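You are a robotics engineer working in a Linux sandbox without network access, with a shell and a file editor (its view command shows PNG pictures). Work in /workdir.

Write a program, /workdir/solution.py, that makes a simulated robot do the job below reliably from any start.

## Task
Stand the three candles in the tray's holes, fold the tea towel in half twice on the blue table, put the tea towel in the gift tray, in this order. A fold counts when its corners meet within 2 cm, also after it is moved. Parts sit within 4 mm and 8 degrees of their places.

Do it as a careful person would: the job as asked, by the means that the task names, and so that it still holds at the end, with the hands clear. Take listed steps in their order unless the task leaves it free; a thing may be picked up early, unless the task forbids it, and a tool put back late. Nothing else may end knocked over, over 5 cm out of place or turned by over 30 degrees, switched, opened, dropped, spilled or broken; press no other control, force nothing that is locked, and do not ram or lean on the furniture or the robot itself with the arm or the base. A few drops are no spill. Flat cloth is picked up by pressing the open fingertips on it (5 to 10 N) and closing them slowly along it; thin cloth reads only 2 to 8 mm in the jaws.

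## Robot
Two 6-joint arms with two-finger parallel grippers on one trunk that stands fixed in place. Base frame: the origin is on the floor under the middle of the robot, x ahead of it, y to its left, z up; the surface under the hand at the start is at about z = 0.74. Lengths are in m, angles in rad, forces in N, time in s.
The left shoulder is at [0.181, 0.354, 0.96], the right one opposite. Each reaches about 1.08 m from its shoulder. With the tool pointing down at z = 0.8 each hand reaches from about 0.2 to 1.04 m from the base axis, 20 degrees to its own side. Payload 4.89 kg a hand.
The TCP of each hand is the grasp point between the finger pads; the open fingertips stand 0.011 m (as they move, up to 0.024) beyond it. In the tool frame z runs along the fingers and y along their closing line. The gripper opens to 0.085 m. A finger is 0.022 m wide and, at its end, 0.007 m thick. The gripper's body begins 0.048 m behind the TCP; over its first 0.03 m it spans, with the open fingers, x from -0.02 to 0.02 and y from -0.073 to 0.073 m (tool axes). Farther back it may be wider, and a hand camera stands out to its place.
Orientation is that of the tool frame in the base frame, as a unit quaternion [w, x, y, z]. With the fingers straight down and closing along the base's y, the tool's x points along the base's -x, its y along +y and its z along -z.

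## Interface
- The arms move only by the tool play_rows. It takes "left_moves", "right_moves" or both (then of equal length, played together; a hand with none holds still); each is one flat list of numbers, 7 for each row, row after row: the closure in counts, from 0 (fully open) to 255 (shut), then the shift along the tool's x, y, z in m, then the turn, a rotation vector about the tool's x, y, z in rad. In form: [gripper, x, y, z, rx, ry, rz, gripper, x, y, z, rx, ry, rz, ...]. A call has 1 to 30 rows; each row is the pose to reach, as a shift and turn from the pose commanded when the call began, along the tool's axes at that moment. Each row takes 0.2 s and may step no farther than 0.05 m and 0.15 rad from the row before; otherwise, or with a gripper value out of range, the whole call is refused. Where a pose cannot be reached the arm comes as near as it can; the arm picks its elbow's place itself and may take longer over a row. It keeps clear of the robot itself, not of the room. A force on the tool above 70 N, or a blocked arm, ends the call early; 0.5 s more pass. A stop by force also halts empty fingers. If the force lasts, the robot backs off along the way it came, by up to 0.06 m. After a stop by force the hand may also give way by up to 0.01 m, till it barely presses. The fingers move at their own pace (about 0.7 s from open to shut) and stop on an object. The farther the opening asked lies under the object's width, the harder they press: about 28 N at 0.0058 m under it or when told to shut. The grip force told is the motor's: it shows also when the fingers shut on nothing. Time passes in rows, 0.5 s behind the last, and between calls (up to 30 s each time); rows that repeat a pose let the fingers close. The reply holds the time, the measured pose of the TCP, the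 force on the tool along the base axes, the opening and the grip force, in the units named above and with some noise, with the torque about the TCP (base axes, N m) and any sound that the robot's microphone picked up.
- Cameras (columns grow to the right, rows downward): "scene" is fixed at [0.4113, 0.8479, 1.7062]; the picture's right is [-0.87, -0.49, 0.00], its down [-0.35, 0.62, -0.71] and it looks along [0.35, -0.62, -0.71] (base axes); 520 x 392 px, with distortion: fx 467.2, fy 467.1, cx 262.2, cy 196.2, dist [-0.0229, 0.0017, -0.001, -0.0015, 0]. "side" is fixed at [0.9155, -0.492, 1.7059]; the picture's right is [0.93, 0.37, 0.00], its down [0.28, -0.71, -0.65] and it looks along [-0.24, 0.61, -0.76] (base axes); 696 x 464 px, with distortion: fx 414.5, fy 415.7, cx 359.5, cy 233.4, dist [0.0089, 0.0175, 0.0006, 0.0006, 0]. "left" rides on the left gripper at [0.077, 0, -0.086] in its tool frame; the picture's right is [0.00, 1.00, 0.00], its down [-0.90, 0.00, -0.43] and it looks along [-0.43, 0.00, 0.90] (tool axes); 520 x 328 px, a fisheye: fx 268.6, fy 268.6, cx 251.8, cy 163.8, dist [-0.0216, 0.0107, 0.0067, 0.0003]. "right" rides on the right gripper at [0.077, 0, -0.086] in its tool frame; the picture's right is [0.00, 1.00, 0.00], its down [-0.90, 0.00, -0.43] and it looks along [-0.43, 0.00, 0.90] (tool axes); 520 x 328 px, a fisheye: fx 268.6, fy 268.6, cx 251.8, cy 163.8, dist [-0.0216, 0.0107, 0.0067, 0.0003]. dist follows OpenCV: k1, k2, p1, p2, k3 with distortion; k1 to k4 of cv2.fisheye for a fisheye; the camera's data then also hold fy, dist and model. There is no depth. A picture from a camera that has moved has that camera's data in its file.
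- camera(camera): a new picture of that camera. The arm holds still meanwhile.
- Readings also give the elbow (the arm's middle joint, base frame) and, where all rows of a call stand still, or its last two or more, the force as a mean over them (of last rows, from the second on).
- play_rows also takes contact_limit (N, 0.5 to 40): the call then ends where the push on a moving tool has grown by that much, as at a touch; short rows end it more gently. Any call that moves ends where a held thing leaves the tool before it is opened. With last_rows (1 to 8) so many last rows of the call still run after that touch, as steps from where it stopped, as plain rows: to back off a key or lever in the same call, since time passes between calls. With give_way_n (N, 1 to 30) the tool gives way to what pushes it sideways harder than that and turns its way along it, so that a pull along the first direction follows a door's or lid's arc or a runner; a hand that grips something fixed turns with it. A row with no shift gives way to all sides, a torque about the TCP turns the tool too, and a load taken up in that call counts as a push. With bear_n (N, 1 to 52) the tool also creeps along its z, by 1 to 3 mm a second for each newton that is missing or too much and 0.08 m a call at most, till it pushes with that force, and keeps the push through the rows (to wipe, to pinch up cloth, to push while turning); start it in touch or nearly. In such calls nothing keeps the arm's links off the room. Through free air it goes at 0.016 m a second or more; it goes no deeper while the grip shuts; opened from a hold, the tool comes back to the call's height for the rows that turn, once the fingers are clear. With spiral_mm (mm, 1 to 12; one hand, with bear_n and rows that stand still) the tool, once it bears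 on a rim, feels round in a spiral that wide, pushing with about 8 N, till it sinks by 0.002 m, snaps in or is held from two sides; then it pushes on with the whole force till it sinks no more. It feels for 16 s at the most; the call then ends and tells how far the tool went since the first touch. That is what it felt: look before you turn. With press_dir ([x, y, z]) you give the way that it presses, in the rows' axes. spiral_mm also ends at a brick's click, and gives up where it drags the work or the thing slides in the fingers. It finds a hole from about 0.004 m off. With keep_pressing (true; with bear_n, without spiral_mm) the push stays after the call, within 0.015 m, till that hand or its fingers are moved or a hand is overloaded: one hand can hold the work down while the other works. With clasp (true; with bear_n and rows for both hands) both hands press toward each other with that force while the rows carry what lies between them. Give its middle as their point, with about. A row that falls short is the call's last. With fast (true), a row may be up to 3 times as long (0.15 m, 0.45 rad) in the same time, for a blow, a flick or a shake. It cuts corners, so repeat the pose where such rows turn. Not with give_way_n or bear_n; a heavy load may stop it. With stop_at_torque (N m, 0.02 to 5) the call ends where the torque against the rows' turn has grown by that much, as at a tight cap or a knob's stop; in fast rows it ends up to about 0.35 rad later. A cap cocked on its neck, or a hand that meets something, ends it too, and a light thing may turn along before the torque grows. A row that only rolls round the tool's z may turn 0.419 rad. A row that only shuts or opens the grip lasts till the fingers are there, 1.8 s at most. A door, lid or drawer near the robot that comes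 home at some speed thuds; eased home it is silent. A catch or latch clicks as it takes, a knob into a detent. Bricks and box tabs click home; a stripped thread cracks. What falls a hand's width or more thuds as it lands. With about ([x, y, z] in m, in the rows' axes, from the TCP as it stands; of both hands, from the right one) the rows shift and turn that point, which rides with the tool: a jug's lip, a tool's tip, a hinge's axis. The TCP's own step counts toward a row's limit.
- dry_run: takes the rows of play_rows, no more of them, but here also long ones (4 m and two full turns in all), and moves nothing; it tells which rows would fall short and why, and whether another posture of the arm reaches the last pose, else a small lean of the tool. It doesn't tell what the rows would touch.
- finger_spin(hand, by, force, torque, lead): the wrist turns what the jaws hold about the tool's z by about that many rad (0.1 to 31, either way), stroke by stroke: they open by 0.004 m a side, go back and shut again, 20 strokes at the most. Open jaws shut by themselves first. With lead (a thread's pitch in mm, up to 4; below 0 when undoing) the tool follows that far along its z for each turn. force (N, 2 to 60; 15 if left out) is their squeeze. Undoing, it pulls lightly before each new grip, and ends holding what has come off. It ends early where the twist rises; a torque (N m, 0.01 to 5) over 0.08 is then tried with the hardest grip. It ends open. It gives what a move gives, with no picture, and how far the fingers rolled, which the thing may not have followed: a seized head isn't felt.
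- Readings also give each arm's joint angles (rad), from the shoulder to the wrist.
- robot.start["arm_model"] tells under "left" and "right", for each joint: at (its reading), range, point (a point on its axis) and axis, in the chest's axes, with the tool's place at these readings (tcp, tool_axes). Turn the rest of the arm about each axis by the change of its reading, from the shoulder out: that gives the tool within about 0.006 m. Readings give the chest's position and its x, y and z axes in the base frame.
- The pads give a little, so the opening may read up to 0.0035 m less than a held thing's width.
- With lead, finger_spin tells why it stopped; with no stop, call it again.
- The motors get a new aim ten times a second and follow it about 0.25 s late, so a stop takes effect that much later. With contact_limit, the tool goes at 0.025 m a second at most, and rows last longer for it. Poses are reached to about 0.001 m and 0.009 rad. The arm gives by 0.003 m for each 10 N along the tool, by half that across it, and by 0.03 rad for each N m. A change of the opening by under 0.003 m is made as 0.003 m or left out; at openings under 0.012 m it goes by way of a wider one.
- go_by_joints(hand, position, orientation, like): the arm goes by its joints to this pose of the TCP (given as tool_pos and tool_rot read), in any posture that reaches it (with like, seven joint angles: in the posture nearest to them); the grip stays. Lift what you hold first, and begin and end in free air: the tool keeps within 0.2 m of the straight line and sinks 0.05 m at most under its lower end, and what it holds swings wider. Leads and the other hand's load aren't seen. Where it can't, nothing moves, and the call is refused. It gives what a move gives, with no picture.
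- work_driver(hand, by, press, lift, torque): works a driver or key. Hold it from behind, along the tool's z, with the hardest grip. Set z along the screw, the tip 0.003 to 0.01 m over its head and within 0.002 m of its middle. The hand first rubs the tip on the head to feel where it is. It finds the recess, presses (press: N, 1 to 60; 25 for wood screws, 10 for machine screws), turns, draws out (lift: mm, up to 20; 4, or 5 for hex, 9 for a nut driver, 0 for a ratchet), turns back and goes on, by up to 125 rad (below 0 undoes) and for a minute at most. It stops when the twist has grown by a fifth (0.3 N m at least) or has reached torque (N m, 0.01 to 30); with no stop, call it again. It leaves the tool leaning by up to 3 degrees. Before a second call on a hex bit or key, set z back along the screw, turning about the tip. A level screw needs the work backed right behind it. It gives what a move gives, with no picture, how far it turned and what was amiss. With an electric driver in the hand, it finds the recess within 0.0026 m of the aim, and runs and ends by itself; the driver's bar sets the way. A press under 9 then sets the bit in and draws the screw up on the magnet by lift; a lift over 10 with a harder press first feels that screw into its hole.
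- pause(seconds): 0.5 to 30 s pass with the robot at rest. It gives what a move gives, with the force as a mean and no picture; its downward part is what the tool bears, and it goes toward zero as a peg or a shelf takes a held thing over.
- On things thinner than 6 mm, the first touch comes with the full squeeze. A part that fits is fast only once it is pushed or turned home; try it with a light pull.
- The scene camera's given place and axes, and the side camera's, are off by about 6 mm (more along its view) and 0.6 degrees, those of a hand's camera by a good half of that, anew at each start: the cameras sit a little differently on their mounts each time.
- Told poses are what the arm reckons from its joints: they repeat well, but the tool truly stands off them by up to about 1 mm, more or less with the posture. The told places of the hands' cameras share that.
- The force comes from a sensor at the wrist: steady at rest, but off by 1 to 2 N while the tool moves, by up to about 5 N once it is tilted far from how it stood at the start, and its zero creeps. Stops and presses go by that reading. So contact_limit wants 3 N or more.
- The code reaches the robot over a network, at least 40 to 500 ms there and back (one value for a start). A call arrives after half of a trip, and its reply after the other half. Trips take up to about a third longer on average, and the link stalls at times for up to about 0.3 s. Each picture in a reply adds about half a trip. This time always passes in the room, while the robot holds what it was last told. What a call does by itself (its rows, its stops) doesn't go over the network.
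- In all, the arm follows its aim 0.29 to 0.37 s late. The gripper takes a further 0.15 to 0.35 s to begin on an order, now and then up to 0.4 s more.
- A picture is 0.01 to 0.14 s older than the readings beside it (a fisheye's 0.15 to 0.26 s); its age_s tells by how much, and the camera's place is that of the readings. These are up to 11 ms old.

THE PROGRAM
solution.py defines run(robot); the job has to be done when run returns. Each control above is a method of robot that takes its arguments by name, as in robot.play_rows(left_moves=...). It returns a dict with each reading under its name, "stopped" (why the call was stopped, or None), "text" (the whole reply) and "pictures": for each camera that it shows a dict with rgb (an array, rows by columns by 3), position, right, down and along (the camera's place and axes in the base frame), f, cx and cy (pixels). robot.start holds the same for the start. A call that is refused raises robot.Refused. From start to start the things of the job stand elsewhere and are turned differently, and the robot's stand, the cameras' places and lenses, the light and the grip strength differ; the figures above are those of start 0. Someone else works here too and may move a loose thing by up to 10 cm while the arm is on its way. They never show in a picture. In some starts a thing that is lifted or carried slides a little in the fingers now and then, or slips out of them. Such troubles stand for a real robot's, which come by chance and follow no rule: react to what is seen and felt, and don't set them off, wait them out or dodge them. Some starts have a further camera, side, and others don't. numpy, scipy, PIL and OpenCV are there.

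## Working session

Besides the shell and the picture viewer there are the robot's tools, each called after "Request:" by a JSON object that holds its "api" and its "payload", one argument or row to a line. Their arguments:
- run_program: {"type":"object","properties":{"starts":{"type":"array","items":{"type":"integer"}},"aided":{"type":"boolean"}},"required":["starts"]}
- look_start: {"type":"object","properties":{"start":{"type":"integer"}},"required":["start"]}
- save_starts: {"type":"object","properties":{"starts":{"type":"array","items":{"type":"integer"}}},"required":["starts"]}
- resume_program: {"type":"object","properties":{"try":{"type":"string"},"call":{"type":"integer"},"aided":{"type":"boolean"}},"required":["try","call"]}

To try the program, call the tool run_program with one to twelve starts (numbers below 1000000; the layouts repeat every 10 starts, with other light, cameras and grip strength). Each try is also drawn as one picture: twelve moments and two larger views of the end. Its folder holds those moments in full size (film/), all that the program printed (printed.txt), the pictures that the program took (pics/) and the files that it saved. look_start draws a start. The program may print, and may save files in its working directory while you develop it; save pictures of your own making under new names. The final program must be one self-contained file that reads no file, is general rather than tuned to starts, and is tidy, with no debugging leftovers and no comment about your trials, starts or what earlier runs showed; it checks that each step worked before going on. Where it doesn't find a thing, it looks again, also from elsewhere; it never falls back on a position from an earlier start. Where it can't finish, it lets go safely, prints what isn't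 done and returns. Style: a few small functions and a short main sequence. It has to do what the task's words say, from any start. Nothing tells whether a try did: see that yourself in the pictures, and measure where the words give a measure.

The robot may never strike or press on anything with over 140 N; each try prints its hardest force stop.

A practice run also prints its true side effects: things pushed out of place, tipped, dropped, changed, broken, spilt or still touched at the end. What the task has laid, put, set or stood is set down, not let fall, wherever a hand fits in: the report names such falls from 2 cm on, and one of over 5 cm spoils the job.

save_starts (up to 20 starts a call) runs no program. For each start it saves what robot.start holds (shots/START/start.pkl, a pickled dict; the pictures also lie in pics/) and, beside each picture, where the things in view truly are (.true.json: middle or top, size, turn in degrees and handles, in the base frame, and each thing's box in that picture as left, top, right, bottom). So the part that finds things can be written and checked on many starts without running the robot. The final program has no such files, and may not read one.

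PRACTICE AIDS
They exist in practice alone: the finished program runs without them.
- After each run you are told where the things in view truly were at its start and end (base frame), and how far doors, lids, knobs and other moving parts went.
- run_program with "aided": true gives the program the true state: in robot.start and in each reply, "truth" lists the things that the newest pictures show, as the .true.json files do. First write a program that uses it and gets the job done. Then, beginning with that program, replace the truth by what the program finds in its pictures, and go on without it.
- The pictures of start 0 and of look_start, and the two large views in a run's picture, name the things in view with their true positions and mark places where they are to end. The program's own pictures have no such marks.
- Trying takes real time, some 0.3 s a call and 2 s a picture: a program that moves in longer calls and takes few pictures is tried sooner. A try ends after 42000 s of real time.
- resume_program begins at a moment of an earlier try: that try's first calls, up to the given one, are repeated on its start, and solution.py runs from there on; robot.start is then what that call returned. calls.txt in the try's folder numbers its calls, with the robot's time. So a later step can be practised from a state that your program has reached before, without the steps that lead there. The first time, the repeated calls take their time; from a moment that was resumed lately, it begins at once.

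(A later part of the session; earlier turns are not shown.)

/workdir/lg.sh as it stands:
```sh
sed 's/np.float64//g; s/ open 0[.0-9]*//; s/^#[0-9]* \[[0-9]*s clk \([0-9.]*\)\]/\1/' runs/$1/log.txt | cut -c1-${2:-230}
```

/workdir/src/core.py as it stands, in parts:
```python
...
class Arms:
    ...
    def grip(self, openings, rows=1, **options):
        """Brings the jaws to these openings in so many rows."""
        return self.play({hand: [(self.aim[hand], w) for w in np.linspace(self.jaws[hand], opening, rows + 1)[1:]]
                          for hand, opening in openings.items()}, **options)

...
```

View /workdir/pics/m2.png

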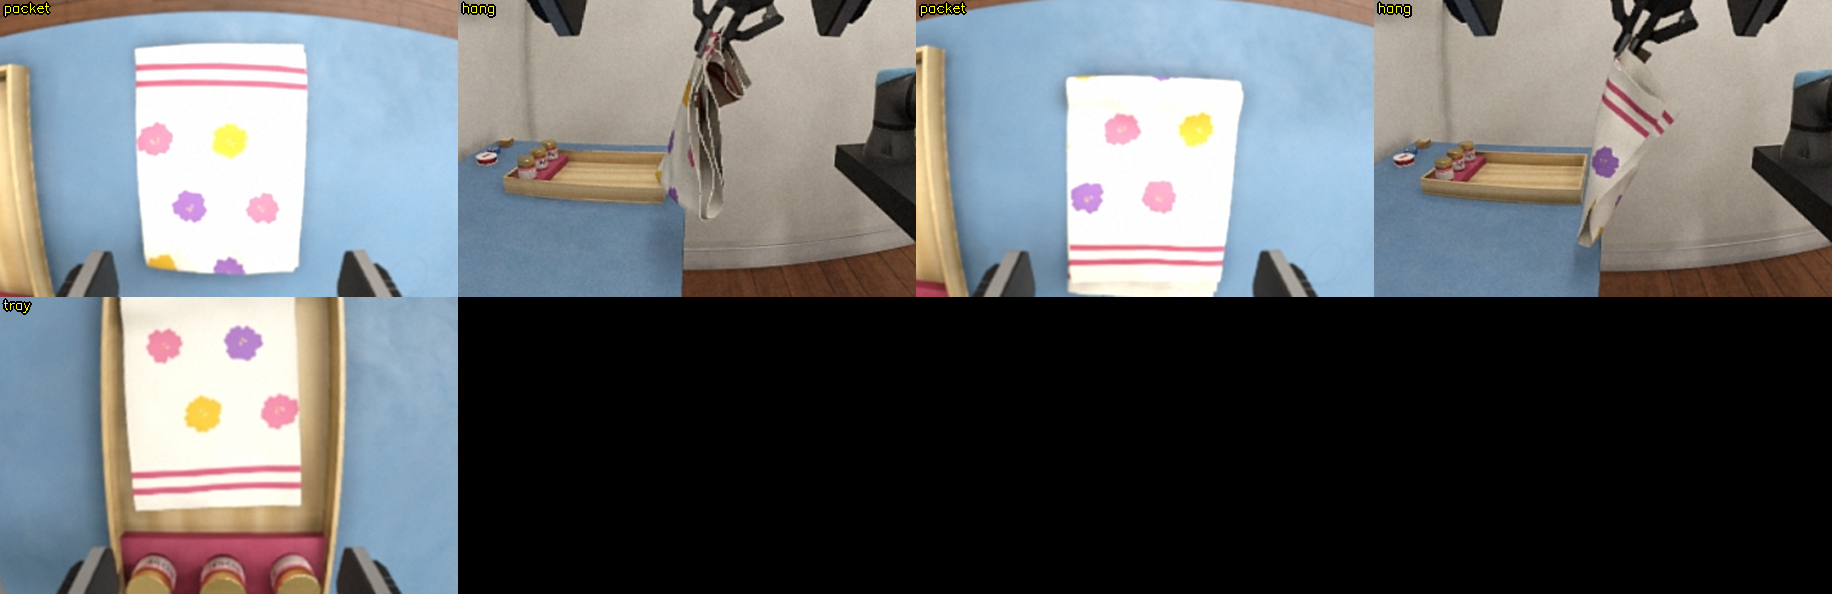

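View /workdir/pics/m.png

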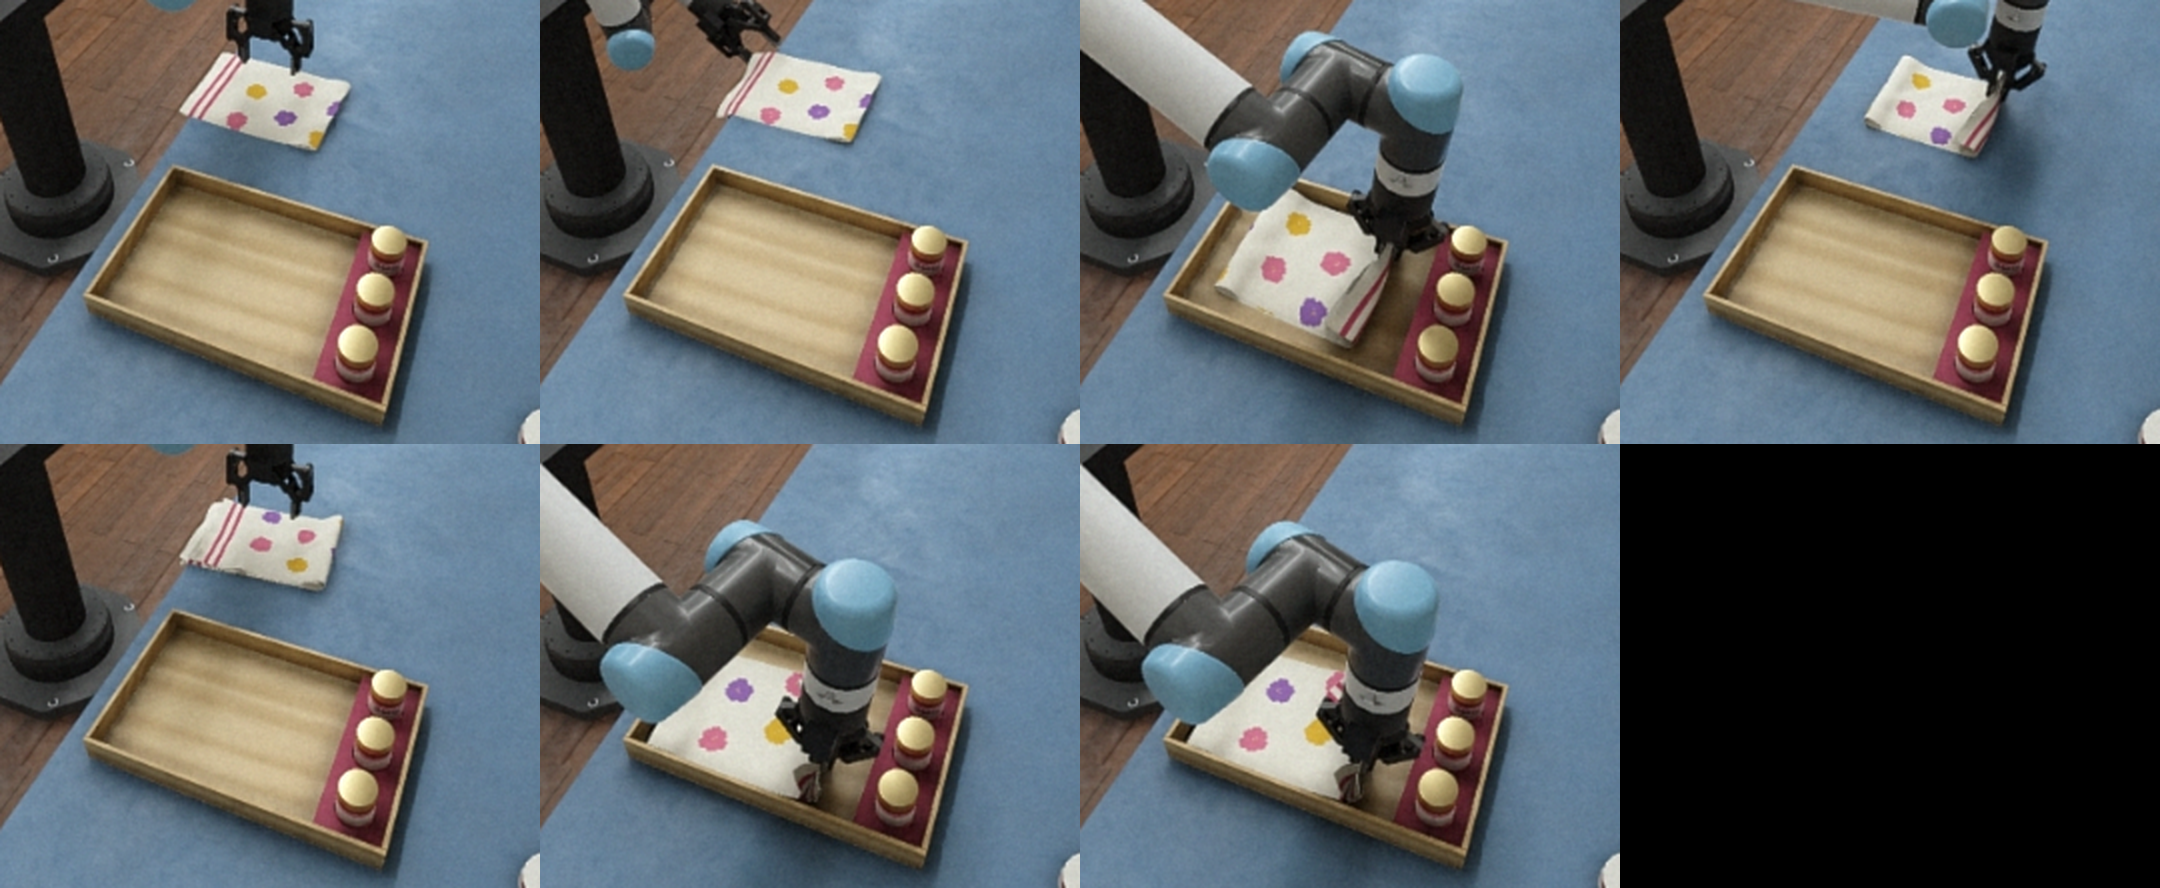

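```bash
cd /workdir
python3 - <<'E'
import cv2,glob,numpy as np
fs=sorted(glob.glob('runs/023_start76/pics/*_scene.png'))
ref=cv2.imread(fs[0]).astype(np.float32)
for f in fs:
    im=cv2.imread(f).astype(np.float32)
    r=cv2.matchTemplate(im[335:385,280:345],ref[345:375,295:330],cv2.TM_CCOEFF_NORMED); print(f[-14:],np.unravel_index(r.argmax(),r.shape),round(float(r.max()),2))
E
cat t10.py; for r in runs/017*; do echo $r; grep -E "chosen|share|taut|STRIP|== strip|trail|spread|fold1" $r/log.txt | sed 's/^#[0-9]* \[[0-9]*s clk \([0-9]*\)[.0-9]*\]/\1/; s/ l:.*//; s/np.float64//g' | cut -c1-110 | head -70; done | head -330
```

```text
/178_scene.png (np.int64(10), np.int64(15)) 1.0
/184_scene.png (np.int64(10), np.int64(15)) 0.97
/186_scene.png (np.int64(10), np.int64(15)) 0.99
/189_scene.png (np.int64(10), np.int64(15)) 1.0
/191_scene.png (np.int64(10), np.int64(15)) 1.0
/200_scene.png (np.int64(10), np.int64(15)) 1.0
/207_scene.png (np.int64(10), np.int64(15)) 0.98
/209_scene.png (np.int64(10), np.int64(15)) 1.0
/212_scene.png (np.int64(10), np.int64(15)) 1.0
/214_scene.png (np.int64(10), np.int64(15)) 1.0
/223_scene.png (np.int64(10), np.int64(15)) 1.0
/229_scene.png (np.int64(10), np.int64(15)) 0.98
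/231_scene.png (np.int64(10), np.int64(15)) 1.0
exec(open('dev2.py').read())
# usage: tagregex cols starts...
ims=[]; cols=int(sys.argv[2])
for d in sys.argv[3:]:
    row=[]
    for t,c,tc,sc in maps(d,sys.argv[1])[:cols]:
        im=np.ascontiguousarray(np.clip(c.rgb,0,255).astype(np.uint8))
        if tc is not None:
            for k,p in enumerate(tc):
                q=np.unravel_index(np.linalg.norm(c.grid-p[:2],axis=-1).argmin(),c.mask.shape); cv2.circle(im,(int(q[1]),int(q[0])),5,[(255,0,0),(0,160,0),(0,0,255),(0,0,0)][k],2)
        r,q=np.argwhere(c.mask).mean(axis=0).astype(int); im=np.pad(im,((200,200),(200,200),(0,0)))
        im=cv2.resize(im[r+200-115:r+200+105,q+200-165:q+200+165][::-1,::-1],None,fx=0.72,fy=0.72,interpolation=cv2.INTER_AREA)
        row.append(label(im,f"{d[9:]} {t} {c.share:.2f}"))
    ims+=row+[row[0]*0]*(cols-len(row))
grid(ims,cols)
runs/017_start100
146 share 0.23 corners [] 
146 chosen l0:0.43/15
157 trail left [0.48 0.14] 90 room 0.034 reach 0.100 apart 1.00 edge False
178 share 0.31 corners [] 
178 chosen l0:0.46/36 r2:0.49/48
202 taut 0.399 True
202 spread [0.08 0.34] 0 room 0.028 reach 0.029 apart 0.18 edge True
215 share 0.58 corners [0.96] 
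215 chosen El3:0.96/4 r2:0.44/33
240 taut 0.381 True
240 spread [0.06 0.36] 0 room 0.017 reach 0.016 apart 0.17 edge True
252 share 0.74 corners [0.98, 0.93] 
252 chosen El0:0.98/3 r1:0.26/5
275 taut 0.329 True
275 spread [0.04 0.36] 0 room 0.018 reach 0.013 apart 0.12 edge True
288 share 0.70 corners [0.83] 
288 chosen El3:0.83/6 r2:0.51/19
312 taut 0.365 True
312 spread [0.06 0.36] 0 room 0.018 reach 0.013 apart 0.15 edge True
327 share 0.71 corners [0.88, 0.83] 
327 chosen El0:0.88/1 r1:0.51/3
350 taut 0.331 True
350 spread [0.04 0.36] 0 room 0.018 reach 0.014 apart 0.12 edge True
365 share 0.72 corners [0.75] 
365 chosen El3:0.75/2 r2:0.25/27
386 taut 0.332 True
386 spread [0.04 0.36] 0 room 0.018 reach 0.014 apart 0.12 edge True
399 share 0.69 corners [0.97, 0.84] 
399 chosen El0:0.97/2 r1:0.32/4
418 taut 0.331 True
418 spread [0.04 0.36] 0 room 0.018 reach 0.014 apart 0.12 edge True
432 share 0.70 corners [0.76] 
432 chosen El3:0.76/2 r2:0.27/69
457 taut 0.328 True
457 spread [0.04 0.36] 0 room 0.018 reach 0.013 apart 0.12 edge True
471 share 0.66 corners [0.92] 
471 chosen El0:0.92/3 r1:0.55/26
495 taut 0.333 True
495 spread [0.04 0.36] 0 room 0.018 reach 0.014 apart 0.12 edge True
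509 share 0.71 corners [0.76] 
509 chosen El3:0.76/3 r2:0.23/73
529 taut 0.312 True
529 spread [0.04 0.36] 0 room 0.018 reach 0.010 apart 0.10 edge True
544 share 0.60 corners [0.8] 
544 chosen El0:0.80/2 r1:0.27/26
567 taut 0.312 True
567 spread [0.04 0.36] 0 room 0.018 reach 0.010 apart 0.10 edge True
583 share 0.71 corners [0.89] 
583 chosen El3:0.89/1 r2:0.28/3
612 taut 0.578 False
612 spread [0.08 0.36] 0 room 0.017 reach 0.016 apart 0.20 edge True
runs/017_start101
124 share 0.26 corners [0.77] 
124 chosen l3:0.77/9
141 trail left [0.58 0.12] 90 room 0.028 reach 0.011 apart 1.00 edge False
163 share 0.52 corners [0.72] 
163 chosen El3:0.44/78 r1:0.72/49
186 taut 0.457 True
186 spread [0.34 0.4 ] 67 room 0.009 reach 0.002 apart 0.01 edge False
199 share 0.54 corners [0.96, 0.84] 
199 chosen El3:0.51/11 r2:0.84/5
224 taut 0.400 True
224 spread [0.   0.24] -105 room -0.014 reach -0.010 apart -0.01 edge False
237 share 0.97 corners [0.95] 
237 chosen El0:0.95/23 r1:0.31/9
261 taut 0.406 True
261 spread [0.36 0.38] 67 room 0.013 reach -0.003 apart 0.01 edge False
275 share 0.94 corners [0.86, 0.77, 0.74] 
275 chosen El3:0.37/44 r2:0.86/3
300 taut 0.380 True
300 spread [0.38 0.36] 67 room 0.005 reach 0.002 apart 0.01 edge False
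315 share 0.69 corners [0.91, 0.78] 
315 chosen El3:0.91/27 r1:0.39/67
341 taut 0.463 True
341 spread [0.34 0.4 ] 67 room 0.006 reach 0.005 apart 0.01 edge False
356 share 0.54 corners [0.96] 
356 chosen El0:0.96/6 r1:0.29/15
382 taut 0.405 True
382 spread [0.36 0.38] 67 room 0.013 reach -0.003 apart 0.00 edge False
397 share 0.72 corners [0.79] 
397 chosen El3:0.36/37 r1:0.79/92
422 taut 0.391 True
422 spread [0.4  0.36] 67 room -0.001 reach 0.003 apart 0.02 edge False
437 share 0.59 corners [0.84] 
437 chosen El0:0.84/8 r1:0.30/18
462 taut 0.398 True
462 spread [0.   0.24] -105 room -0.013 reach -0.011 apart -0.02 edge False
475 share 0.95 corners [0.73, 0.72] FLAT
495 fold1 [0.14 0.2 ] 0 room 0.016 reach 0.002 apart 0.23 edge True
501 taut 0.475 True
514 == strip: [[242, 3, 1], [-236, 2, 5], [-248, 2, 0], [242, 20, 0]] open 0.5 top 0.758 pairs [13, 17, 478, 4
514 STRIP depths [176, 176, 178, 184, 184, 182] length 0.496 corners [1.0, 0.99, 0.98, 0.77]
runs/017_start102
130 share 0.24 corners [] 
130 chosen l0:0.49/38
143 trail left [0.49 0.14] 90 room 0.037 reach 0.110 apart 1.00 edge False
163 share 0.42 corners [0.97, 0.79, 0.73] 
163 chosen l0:0.97/37 r2:0.79/50
182 taut 0.430 True
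182 spread [0.15 0.34] 0 room 0.028 reach 0.111 apart 0.22 edge True
195 share 0.58 corners [0.82] 
195 chosen El3:0.82/3 r2:0.51/23
219 taut 0.350 True
219 spread [0.07 0.38] 0 room 0.035 reach 0.087 apart 0.14 edge True
233 share 0.47 corners [] 
233 chosen l3:0.54/62
246 trail left [0.49 0.14] 90 room 0.037 reach 0.110 apart 1.00 edge False
267 share 0.36 corners [0.77] 
267 chosen l3:0.53/44 r1:0.77/21
288 taut 0.443 True
288 spread [0.15 0.34] 0 room 0.028 reach 0.113 apart 0.23 edge True
301 share 0.50 corners [0.98, 0.77] 
301 chosen El3:0.40/57 r2:0.98/4
325 taut 0.366 True
325 spread [0.07 0.38] 0 room 0.027 reach 0.089 apart 0.16 edge True
339 share 0.73 corners [0.96, 0.9] 
339 chosen El0:0.96/3 r1:0.90/3
374 taut 0.577 False
374 spread [0.11 0.38] 0 room 0.038 reach 0.085 apart 0.21 edge True
387 share 0.31 corners [] 
387 chosen l1:0.59/42
404 trail left [0.49 0.14] 90 room 0.037 reach 0.110 apart 1.00 edge False
425 share 0.36 corners [] 
425 chosen l1:0.53/37 r0:0.60/131
449 taut 0.386 True
449 spread [0.09 0.34] 0 room 0.028 reach 0.124 apart 0.18 edge True
463 share 0.41 corners [0.83, 0.75, 0.74] 
463 chosen l0:0.83/19
476 trail left [0.49 0.14] 90 room 0.037 reach 0.110 apart 1.00 edge False
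495 share 0.47 corners [0.9, 0.79] 
495 chosen l0:0.90/2 r2:0.79/3
522 taut 0.528 True
522 spread [0.21 0.34] 0 room 0.028 reach 0.107 apart 0.29 edge True
535 share 0.60 corners [0.94, 0.77, 0.72] 
535 chosen El3:0.94/1 r2:0.77/5
559 taut 0.402 True
559 spread [0.09 0.38] 0 room 0.029 reach 0.089 apart 0.19 edge True
572 share 0.42 corners [0.74] 
572 chosen l1:0.74/3
587 trail left [0.49 0.14] 90 room 0.037 reach 0.110 apart 1.00 edge False
607 share 0.42 corners [] 
607 chosen l1:0.44/28 r3:0.52/2
631 taut 0.399 True
631 spread [0.09 0.34] 0 room 0.028 reach 0.126 apart 0.19 edge True
runs/017_start103
242 share 0.26 corners [] 
242 chosen l0:0.54/5
254 trail left [0.49 0.14] 90 room 0.038 reach 0.166 apart 1.00 edge False
275 share 0.33 corners [] 
275 chosen l0:0.56/29 r2:0.55/4
301 taut 0.479 True
301 spread [0.13 0.34] 0 room 0.028 reach 0.093 apart 0.24 edge True
316 share 0.58 corners [0.87] 
316 chosen El0:0.48/32 r1:0.87/2
342 taut 0.375 True
342 spread [0.07 0.36] 0 room 0.018 reach 0.079 apart 0.16 edge True
354 share 0.41 corners [0.93, 0.75] 
354 chosen l2:0.93/0
370 trail left [0.49 0.14] 90 room 0.038 reach 0.166 apart 1.00 edge False
390 share 0.34 corners [0.81] 
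390 chosen l2:0.81/3 r0:0.60/1
411 taut 0.509 True
411 spread [0.15 0.34] 0 room 0.028 reach 0.091 apart 0.26 edge True
425 share 0.55 corners [0.93, 0.82, 0.73] 
425 chosen El2:0.43/43 r3:0.82/1
450 taut 0.376 True
450 spread [0.07 0.36] 0 room 0.018 reach 0.079 apart 0.17 edge True
463 share 0.38 corners [] 
463 chosen l2:0.60/8
476 trail left [0.49 0.14] 90 room 0.038 reach 0.166 apart 1.00 edge False
499 share 0.34 corners [0.75] 
499 chosen l2:0.60/6 r3:0.75/134
523 taut 0.429 True
523 spread [0.11 0.34] 0 room 0.028 reach 0.091 apart 0.21 edge True
536 share 0.69 corners [0.84, 0.78] 
536 chosen El1:0.84/2 r0:0.78/6
561 taut 0.419 True
561 spread [0.09 0.36] 0 room 0.018 reach 0.079 apart 0.20 edge True
573 share 0.76 corners [0.97, 0.7] 
573 chosen El2:0.27/38 r3:0.97/0
596 taut 0.369 True
596 spread [0.07 0.36] 0 room 0.018 reach 0.077 apart 0.16 edge True
610 share 0.64 corners [0.99, 0.95] 
610 chosen El1:0.30/17 r0:0.99/2
634 taut 0.307 True
634 spread [0.05 0.38] 0 room 0.036 reach 0.054 apart 0.10 edge True
runs/017_start104
129 share 0.23 corners [] 
129 chosen l0:0.54/12
144 trail left [0.57 0.2 ] 83 room 0.035 reach 0.102 apart 1.00 edge False
163 share 0.45 corners [] 
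163 chosen l0:0.45/4 r2:0.50/6
180 taut 0.450 True
180 spread [0.13 0.34] 0 room 0.028 reach 0.033 apart 0.24 edge True
193 share 0.63 corners [0.88, 0.86, 0.71] 
193 chosen El3:0.86/5 r2:0.88/73
216 taut 0.400 True
216 spread [0.09 0.36] 0 room 0.018 reach 0.018 apart 0.19 edge True
230 share 0.64 corners [0.88, 0.81] 
230 chosen El0:0.81/1 r1:0.88/2
253 taut 0.416 True
253 spread [0.09 0.36] 0 room 0.018 reach 0.021 apart 0.21 edge True
266 share 0.81 corners [0.97, 0.84, 0.8] FLAT
284 fold1 [0.09 0.2 ] 0 room 0.016 reach 0.007 apart 0.24 edge True
290 taut 0.472 True
300 == strip: [[246, 8, 0], [-249, 18, 0], [-245, 2, 7], [239, 4, 1]] open 0.51 top 0.762 pairs [8, 18, 484, 4
300 STRIP depths [177, 177, 174, 170, 171, 178] length 0.497 corners [1.0, 0.93, 0.82]
runs/017_start105
132 share 0.22 corners [] 
132 chosen l0:0.55/6
143 trail left [0.49 0.14] 90 room 0.038 reach 0.113 apart 1.00 edge False
162 share 0.37 corners [0.98] 
162 chosen l0:0.50/16 r2:0.98/4
184 taut 0.490 True
184 spread [0.19 0.34] 0 room 0.028 reach 0.112 apart 0.26 edge True
197 share 0.54 corners [0.89] 
197 chosen El3:0.89/5 r2:0.47/2
219 taut 0.381 True
219 spread [0.09 0.38] 0 room 0.038 reach 0.090 apart 0.17 edge True
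233 share 0.78 corners [0.88, 0.76] 
233 chosen El0:0.88/2 r1:0.76/2
254 taut 0.403 True
254 spread [0.09 0.38] 0 room 0.029 reach 0.094 apart 0.20 edge True
267 share 0.80 corners [0.92, 0.77, 0.72] FLAT
286 fold1 [0.09 0.22] 0 room 0.029 reach 0.072 apart 0.24 edge True
291 taut 0.475 True
301 == strip: [[222, 7, 0], [-241, 155, 0], [-242, 4, 1], [240, 4, 2]] open 0.48 top 0.762 pairs [19, 151, 464
301 STRIP depths [164, 165, 168, 168, 171, 174] length 0.490 corners [1.0, 0.96, 0.84, 0.82]
540 share 0.21 corners [] 
540 chosen l3:0.00/155
552 trail left [0.49 0.14] 90 room 0.040 reach 0.113 apart 1.00 edge False
572 share 0.27 corners [] 
572 chosen l2:0.56/1
585 trail left [0.49 0.14] 90 room 0.040 reach 0.113 apart 1.00 edge False
runs/017_start106
140 share 0.25 corners [] 
140 chosen l0:0.48/15
156 trail left [0.59 0.14] 90 room 0.033 reach 0.113 apart 1.00 edge False
175 share 0.39 corners [] 
175 chosen l0:0.60/99 r2:0.60/3
197 taut 0.579 False
197 spread [0.11 0.34] 0 room 0.028 reach 0.151 apart 0.21 edge True
210 share 0.23 corners [] 
210 chosen l0:0.35/89
227 trail left [0.59 0.14] 90 room 0.033 reach 0.113 apart 1.00 edge False
247 share 0.32 corners [] 
247 chosen l3:0.60/150
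263 trail left [0.59 0.14] 90 room 0.033 reach 0.113 apart 1.00 edge False
284 share 0.30 corners [0.95, 0.75] 
284 chosen l0:0.95/2
302 trail left [0.59 0.14] 90 room 0.033 reach 0.113 apart 1.00 edge False
323 share 0.38 corners [] 
323 chosen l0:0.40/34 r2:0.60/7
346 taut 0.465 True
346 spread [0.29 0.34] 0 room 0.028 reach 0.107 apart 0.24 edge True
359 share 0.60 corners [0.82, 0.81, 0.81] 
359 chosen El0:0.28/51 r1:0.82/6
383 taut 0.384 True
383 spread [0.09 0.38] 0 room 0.038 reach 0.103 apart 0.18 edge True
397 share 0.72 corners [0.92, 0.7] 
397 chosen El3:0.53/33 r2:0.92/4
422 taut 0.449 True
422 spread [0.13 0.38] 0 room 0.038 reach 0.116 apart 0.24 edge True
435 share 0.81 corners [0.98, 0.92, 0.84] FLAT
456 fold1 [0.09 0.22] 0 room 0.031 reach 0.124 apart 0.23 edge True
461 taut 0.474 True
471 == strip: [[246, 2, 3], [-245, 4, 0], [-247, 11, 0], [246, 8, 2]] open 0.52 top 0.753 pairs [6, 7, 491, 49
471 STRIP depths [180, 176, 173, 173, 178, 180] length 0.496 corners [1.0, 0.99, 0.99, 0.94]
742 share 0.33 corners [] 
742 chosen r3:0.35/304
754 trail right [-0.09  0.42] -60 room 0.039 reach 0.023 apart 1.00 edge False
778 share 0.39 corners [] 
778 chosen r0:0.35/312
793 trail right [-0.09  0.42] -60 room 0.039 reach 0.023 apart 1.00 edge False
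runs/017_start107
114 share 0.22 corners [0.73] 
114 chosen l3:0.73/77
129 trail left [0.56 0.2 ] 83 room 0.035 reach 0.107 apart 1.00 edge False
149 share 0.37 corners [] 
149 chosen l0:0.52/52 r2:0.50/48
174 taut 0.446 True
174 spread [0.14 0.34] 0 room 0.028 reach 0.093 apart 0.24 edge True
189 share 0.50 corners [0.79, 0.76] 
189 chosen El3:0.79/4 r2:0.37/82
212 taut 0.343 True
212 spread [0.08 0.38] 0 room 0.031 reach 0.057 apart 0.14 edge True
225 share 0.34 corners [] 
225 chosen l3:0.50/54
236 trail left [0.56 0.2 ] 83 room 0.035 reach 0.107 apart 1.00 edge False
256 share 0.39 corners [0.78] 
256 chosen l3:0.55/5 r1:0.53/84
279 taut 0.432 True
279 spread [0.12 0.34] 0 room 0.026 reach 0.097 apart 0.22 edge True
292 share 0.60 corners [0.98, 0.71] 
292 chosen El0:0.98/2 r1:0.36/32
314 taut 0.383 True
314 spread [0.1  0.38] 0 room 0.031 reach 0.057 apart 0.18 edge True
328 share 0.74 corners [0.98, 0.92] 
328 chosen El3:0.92/4 r2:0.98/1
350 taut 0.403 True
350 spread [0.1  0.36] 0 room 0.018 reach 0.079 apart 0.20 edge True
362 share 0.79 corners [0.94, 0.82] FLAT
381 fold1 [0.12 0.22] 0 room 0.036 reach 0.046 apart 0.22 edge True
386 taut 0.469 True
397 == strip: [[241, 6, 0], [-244, 2, 0], [-240, 9, 0], [248, 41, 1]] open 0.49 top 0.77 pairs [8, 37, 481, 48
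397 STRIP depths [180, 177, 177, 175, 174, 178] length 0.496 corners [1.0, 0.99, 0.93, 0.79]
606 share 0.26 corners [0.84] 
606 chosen l0:0.84/145
618 trail left [0.56 0.2 ] 83 room 0.035 reach 0.107 apart 1.00 edge False
637 share 0.28 corners [0.75, 0.73] 
637 chosen l0:0.75/5
648 trail left [0.56 0.2 ] 83 room 0.035 reach 0.107 apart 1.00 edge False
runs/017_start108
132 share 0.24 corners [] 
132 chosen l0:0.59/9
144 trail left [0.49 0.14] 90 room 0.034 reach 0.127 apart 1.00 edge False
164 share 0.31 corners [0.71] 
164 chosen l0:0.46/12 r2:0.71/33
186 taut 0.449 True
186 spread [0.13 0.34] 0 room 0.028 reach 0.044 apart 0.22 edge True
198 share 0.68 corners [0.91, 0.85, 0.8] 
198 chosen El3:0.85/3 r2:0.91/4
224 taut 0.578 False
224 spread [0.09 0.36] 0 room 0.017 reach 0.036 apart 0.21 edge True
237 share 0.29 corners [] 
237 chosen l0:0.60/74
248 trail left [0.49 0.14] 90 room 0.034 reach 0.127 apart 1.00 edge False
268 share 0.30 corners [] 
268 chosen l3:0.56/5
```

```bash
cd /workdir; python3 t10.py 's[0-9]$' 8 017_start100 017_start102 017_start103 017_start104 017_start105 017_start107 017_start108 017_start109 017_start110 2>&1 | tail -3
```

```text
(no output)
```

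View /workdir/pics/m.png

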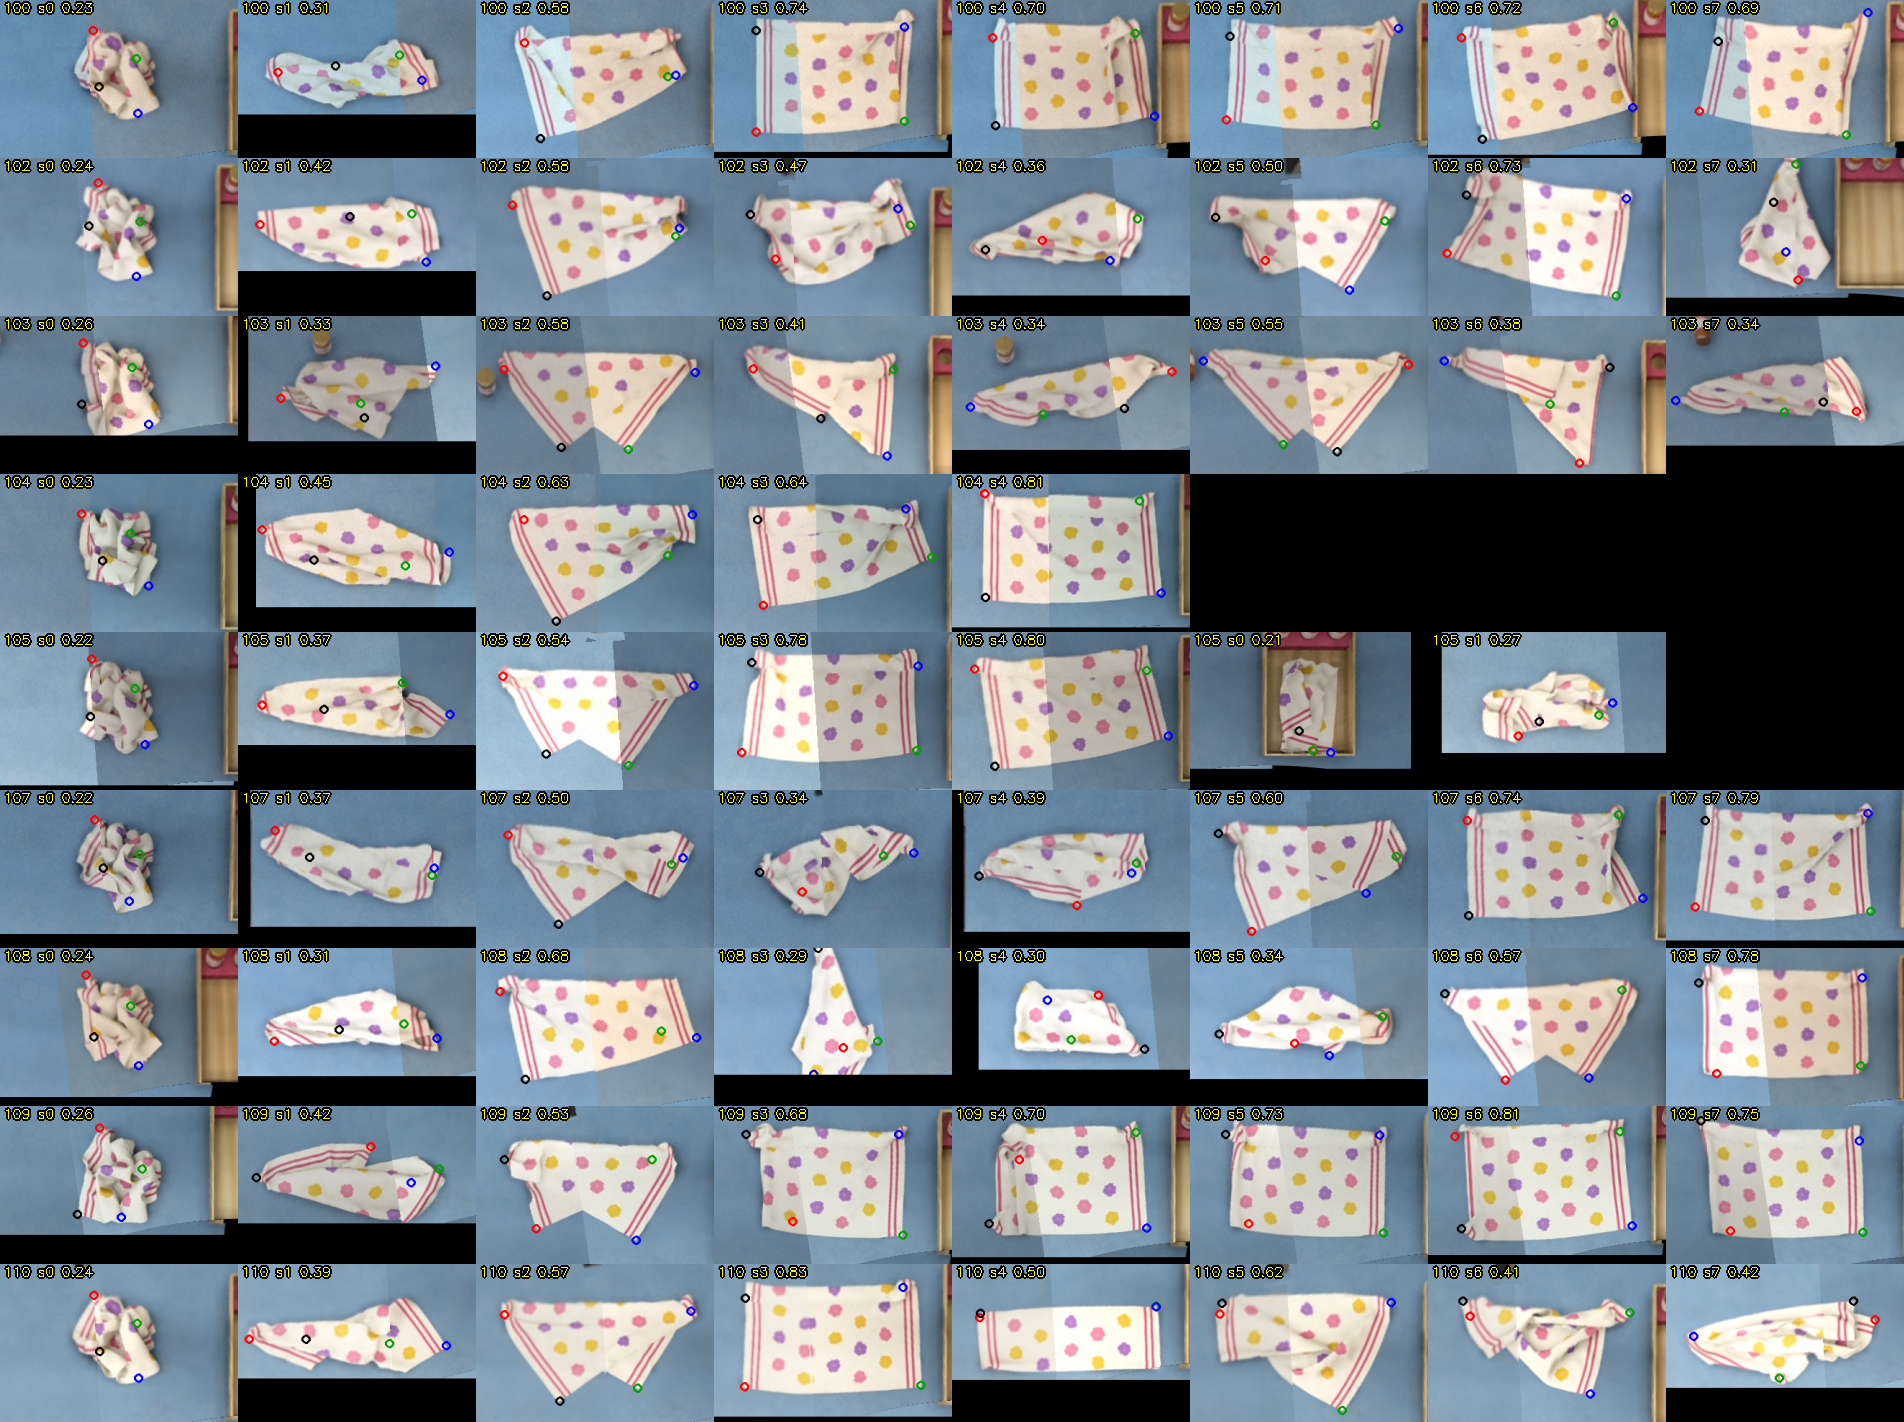

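```bash
cd /workdir; grep -h "== strip\|== fold1\|== once" runs/011*/log.txt runs/013*/log.txt runs/017*/log.txt | sed 's/^#[0-9]* \[[0-9]*s clk \([0-9]*\)[.0-9]*\]/\1/; s/np.float64//g' | cut -c1-140; diff <(sed -n '/def fold_lengthwise/,/^def [a-eg-z]/p' exp_013.py src_013/*.py) <(sed -n '/def fold_lengthwise/,$p' src/fold1.py) | cut -c1-200; grep -n "def lay" -A14 src_013/towel.py; grep -n "def way" -A8 src_013/towel.py; grep -n "def lift" -A16 src_013/towel.py; grep -n "def pinch(" -A18 src_013/towel.py; grep -n "def release" -A10 src_013/towel.py
```

```text
288 == fold1: [[261, -130, 0], [-233, -159, 9], [-244, -157, 1], [244, -151, 5]] open 0.51 top 0.766 pairs [13, 28, 477, 487, 495, 505]
291 == strip: [[258, 29, 0], [-236, 2, 9], [-246, 4, 1], [241, 8, 5]] open 0.51 top 0.766 pairs [13, 28, 477, 487, 495, 505]
291 == fold1: [[249, -134, 0], [-242, -144, 2], [-250, -137, 0], [242, -148, 2]] open 0.5 top 0.758 pairs [11, 16, 484, 491, 492, 499]
295 == strip: [[248, 17, 0], [-243, 3, 2], [-251, 9, 0], [241, 3, 2]] open 0.5 top 0.758 pairs [11, 16, 484, 491, 492, 499]
434 == fold1: [[245, -159, 5], [-245, -160, 2], [-253, -159, 0], [242, -156, 2]] open 0.51 top 0.752 pairs [5, 8, 487, 490, 495, 498]
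437 == strip: [[249, 4, 5], [-241, 5, 2], [-249, 6, 0], [246, 7, 2]] open 0.51 top 0.752 pairs [5, 8, 487, 490, 495, 498]
440 == fold1: [[250, -158, 2], [-238, -164, 2], [-240, -161, 0], [248, -150, 0]] open 0.51 top 0.753 pairs [4, 8, 486, 488, 488, 490]
443 == strip: [[246, 2, 2], [-242, 4, 2], [-244, 7, 0], [244, 10, 0]] open 0.51 top 0.753 pairs [4, 8, 486, 488, 488, 490]
406 == fold1: [[248, -151, 0], [-232, -156, 2], [-222, -156, 0], [214, -1, 2]] open 0.48 top 0.763 pairs [10, 154, 463, 470, 472, 480]
408 == strip: [[242, 1, 0], [-238, 8, 2], [-228, 8, 0], [211, 152, 2]] open 0.48 top 0.763 pairs [10, 154, 463, 470, 472, 480]
270 == fold1: [[247, -158, 1], [-239, -164, 3], [-248, -161, 0], [241, -151, 0]] open 0.5 top 0.752 pairs [9, 10, 480, 486, 489, 495]
273 == strip: [[248, 7, 1], [-238, 5, 3], [-247, 8, 0], [242, 14, 0]] open 0.5 top 0.752 pairs [9, 10, 480, 486, 489, 495]
375 == fold1: [[250, -154, 0], [-241, -155, 1], [-244, -157, 2], [241, -158, 1]] open 0.5 top 0.751 pairs [4, 10, 482, 485, 491, 494]
377 == strip: [[249, 7, 0], [-242, 4, 1], [-245, 2, 2], [240, 3, 1]] open 0.5 top 0.751 pairs [4, 10, 482, 485, 491, 494]
272 == fold1: [[245, -159, 0], [-244, -157, 0], [-245, -158, 1], [239, -162, 6]] open 0.5 top 0.752 pairs [2, 9, 483, 484, 489, 490]
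276 == strip: [[244, 8, 0], [-245, 6, 0], [-246, 5, 1], [238, 5, 6]] open 0.5 top 0.752 pairs [2, 9, 483, 484, 489, 490]
337 == fold1: [[246, -155, 2], [-237, -159, 3], [-247, -155, 0], [245, -155, 0]] open 0.52 top 0.754 pairs [2, 11, 482, 483, 492, 493]
340 == strip: [[246, -7, 2], [-237, -11, 3], [-247, -7, 0], [245, -7, 0]] open 0.52 top 0.754 pairs [2, 11, 482, 483, 492, 493]
454 == fold1: [[248, -156, 0], [-242, -154, 0], [-246, -161, 1], [245, -158, 4]] open 0.5 top 0.752 pairs [5, 8, 487, 490, 491, 494]
457 == strip: [[246, 4, 0], [-244, 9, 0], [-248, 2, 1], [243, 3, 4]] open 0.5 top 0.752 pairs [5, 8, 487, 490, 491, 494]
352 == fold1: [[243, -167, 4], [-244, -160, 3], [-250, -153, 0], [239, -167, 0]] open 0.51 top 0.755 pairs [6, 10, 483, 487, 489, 493]
357 == strip: [[245, -19, 4], [-242, -12, 3], [-248, -5, 0], [241, -19, 0]] open 0.51 top 0.755 pairs [6, 10, 483, 487, 489, 493]
514 == strip: [[242, 3, 1], [-236, 2, 5], [-248, 2, 0], [242, 20, 0]] open 0.5 top 0.758 pairs [13, 17, 478, 478, 490, 490]
300 == strip: [[246, 8, 0], [-249, 18, 0], [-245, 2, 7], [239, 4, 1]] open 0.51 top 0.762 pairs [8, 18, 484, 488, 491, 495]
301 == strip: [[222, 7, 0], [-241, 155, 0], [-242, 4, 1], [240, 4, 2]] open 0.48 top 0.762 pairs [19, 151, 464, 482, 485, 504]
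471 == strip: [[246, 2, 3], [-245, 4, 0], [-247, 11, 0], [246, 8, 2]] open 0.52 top 0.753 pairs [6, 7, 491, 491, 493, 493]
397 == strip: [[241, 6, 0], [-244, 2, 0], [-240, 9, 0], [248, 41, 1]] open 0.49 top 0.77 pairs [8, 37, 481, 484, 489, 493]
284 == strip: [[-248, 18, 3], [243, 3, 0], [243, 5, 12], [-244, 5, 7]] open 0.5 top 0.768 pairs [12, 14, 487, 487, 491, 491]
473 == strip: [[248, 29, 0], [-241, 17, 2], [-247, 5, 0], [238, 7, 5]] open 0.46 top 0.772 pairs [14, 25, 479, 485, 489, 495]
18,19c18
<     side_look(arms, "pinch1", edge)  # dev
<     length, slack = TOWEL_WIDTH / 2 - 0.022, np.linalg.norm(hand_gap(arms)) - 0.006
---
>     length, slack = TOWEL_WIDTH / 2 - 0.005, np.linalg.norm(hand_gap(arms)) - 0.006
25d23
<     side_look(arms, "hung1", lane)  # dev
28d25
<     side_look(arms, "laid1", lane)  # dev
31,45d27
< 
< 
< TOWEL_LENGTH, TOWEL_WIDTH = 0.494, 0.354
< STRIPES = (0.021, 0.038)  # from the short edges
< 
< 
< class Corner:
<     """A corner of the towel, with the directions in which its long and its short edge leave it."""
< 
<     def __init__(self, place, long, short, likeness=0.0):
<         self.place, self.long, self.short, self.likeness = place, long, short, likeness
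<         self.inward = unit(long + short)
< 
< 
< def blunt_corner(place, inward, likeness):
138:def lay(arms, lane, way, yaws, tilt=None, speed=0.2):
139-    """Lays the hanging cloth down, drawing it along so that its lower edge trails."""
140-    arms.move({hand: [reach_tip(hand, lane.at(u, v), height, yaws[hand], tilt) for v, height in way]
141-               for hand, u in lane.holds.items()}, speed, cloth=True)
142-    arms.log("laid", *lane.holds)  # dev
143-
144-
145-def release(arms, strokes, opening=0.04):
146-    """Opens the fingers and draws each hand off by its stroke, which lays the pinched fold flat."""
147-    arms.grip(dict.fromkeys(strokes, opening))
148-    arms.move({hand: [within_reach(hand, arms.aim[hand] + np.r_[stroke, rise, 0, 0, 0]) for rise in (0.002, 0.06)]
149-               for hand, stroke in strokes.items()}, speed=0.12)
150-
151-
152-def see_towel(arms, scene, attempt=0):
58:    def way(self, rest, sweep):
59-        """Place (v) and height of the fingertips. The lower edge is swept back by the table's edge or by its top."""
60-        start, length = -self.length - RUN_UP, self.length
61-        touch = (start, sweep) if self.over_edge else (0.03 - length, length - 0.035)
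62-        return [(start, length + 0.025), touch, (-0.06, 0.03), (0, rest)]
63-
64-
65-def find_lane(scene, length, width, holds, then=(), yaw=None, ahead=None, over_edge=0.3):
66-    """The best lane for cloth of this size. then: (hand, u, v) that is to be well within reach afterwards;
112:def lift(arms, places, height, yaws, tilt=None):
113-    """Raises the held cloth till it hangs, and takes each hand over its place."""
114-    ways = {}
115-    for hand, there in places.items():
116-        start = arms.aim[hand]
117-        here = fingertips(start)
118-        ways[hand] = [within_reach(hand, raised(start, start[2] + 0.03))] + [
119-            reach_tip(hand, here + share * (there - here), rise * height, start[3] + share * (yaws[hand] - start[3]), tilt)
120-            for share, rise in ((0.1, 0.5), (0.4, 1), (0.7, 1), (1, 1))]
121-    arms.move(ways, cloth=True)
122-    arms.log("lifted", *places)  # dev
123-
124-
125-def hand_gap(arms):
126-    return fingertips(arms.pose("left")) - fingertips(arms.pose("right"))
127-
128-
102:def pinch(arms, poses, opening):
103-    """Presses the open fingertips on the cloth under these poses and shuts them along it."""
104-    press_on(arms, poses, opening)
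105-    arms.move({hand: [raised(arms.aim[hand], arms.aim[hand][2] - 0.0015)] for hand in poses})
106-    rise = max(finger_retreat(opening) - 0.006, 0)
107-    arms.play({hand: [(raised(arms.aim[hand], arms.aim[hand][2] + share * rise), (1 - share) * opening)
108-                      for share in (1 / 3, 2 / 3, 1)] for hand in poses})
109-    arms.log(f"pinched {opening}", *poses)  # dev
110-
111-
112-def lift(arms, places, height, yaws, tilt=None):
113-    """Raises the held cloth till it hangs, and takes each hand over its place."""
114-    ways = {}
115-    for hand, there in places.items():
116-        start = arms.aim[hand]
117-        here = fingertips(start)
118-        ways[hand] = [within_reach(hand, raised(start, start[2] + 0.03))] + [
119-            reach_tip(hand, here + share * (there - here), rise * height, start[3] + share * (yaws[hand] - start[3]), tilt)
120-            for share, rise in ((0.1, 0.5), (0.4, 1), (0.7, 1), (1, 1))]
145:def release(arms, strokes, opening=0.04):
146-    """Opens the fingers and draws each hand off by its stroke, which lays the pinched fold flat."""
147-    arms.grip(dict.fromkeys(strokes, opening))
148-    arms.move({hand: [within_reach(hand, arms.aim[hand] + np.r_[stroke, rise, 0, 0, 0]) for rise in (0.002, 0.06)]
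149-               for hand, stroke in strokes.items()}, speed=0.12)
150-
151-
152-def see_towel(arms, scene, attempt=0):
153-    """The cloth as both hands see it from above the free part of the table."""
154-    middle = scene.table.at(0.15, 0.2)
155-    return Cloth(scene, survey(arms, middle, (scene.table.yaw + heading(middle)) / 2, attempt, 0.56))
```

```bash
cd /workdir; cat t25.py; python3 t25.py 017_start101 017_start104 017_start105 017_start106 017_start107 017_start110 017_start111 017_start108 013_start76 013_start78 013_start79 013_start80 013_start82 013_start90 2>&1 | tail -3
```

```text
exec(open('dev2.py').read())
ims=[]
def crop(c,tc,txt):
    im=np.ascontiguousarray(np.clip(c.rgb,0,255).astype(np.uint8))
    if tc is not None:
        for k,p in enumerate(tc):
            q=np.unravel_index(np.linalg.norm(c.grid-p[:2],axis=-1).argmin(),c.mask.shape); cv2.circle(im,(int(q[1]),int(q[0])),4,[(255,0,0),(0,160,0),(0,0,255),(0,0,0)][k],1)
    r,q=np.argwhere(c.mask).mean(axis=0).astype(int); im=np.pad(im,((200,200),(200,200),(0,0)))
    return label(im[r+200-100:r+200+100,q+200-150:q+200+150][::-1,::-1],txt)
for d in sys.argv[1:]:
    M=maps(d,'flat|strip')
    for a,b in zip(M,M[1:]):
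        if a[0]=='flat' and b[0]=='strip':
            tc=b[2]; ims+=[crop(a[1],a[2],d[:3]+' '+d[9:]),crop(b[1],b[2],f"{1000*np.linalg.norm(tc[0]-tc[3]):.0f} {1000*np.linalg.norm(tc[1]-tc[2]):.0f}")]
grid(ims,6)
```

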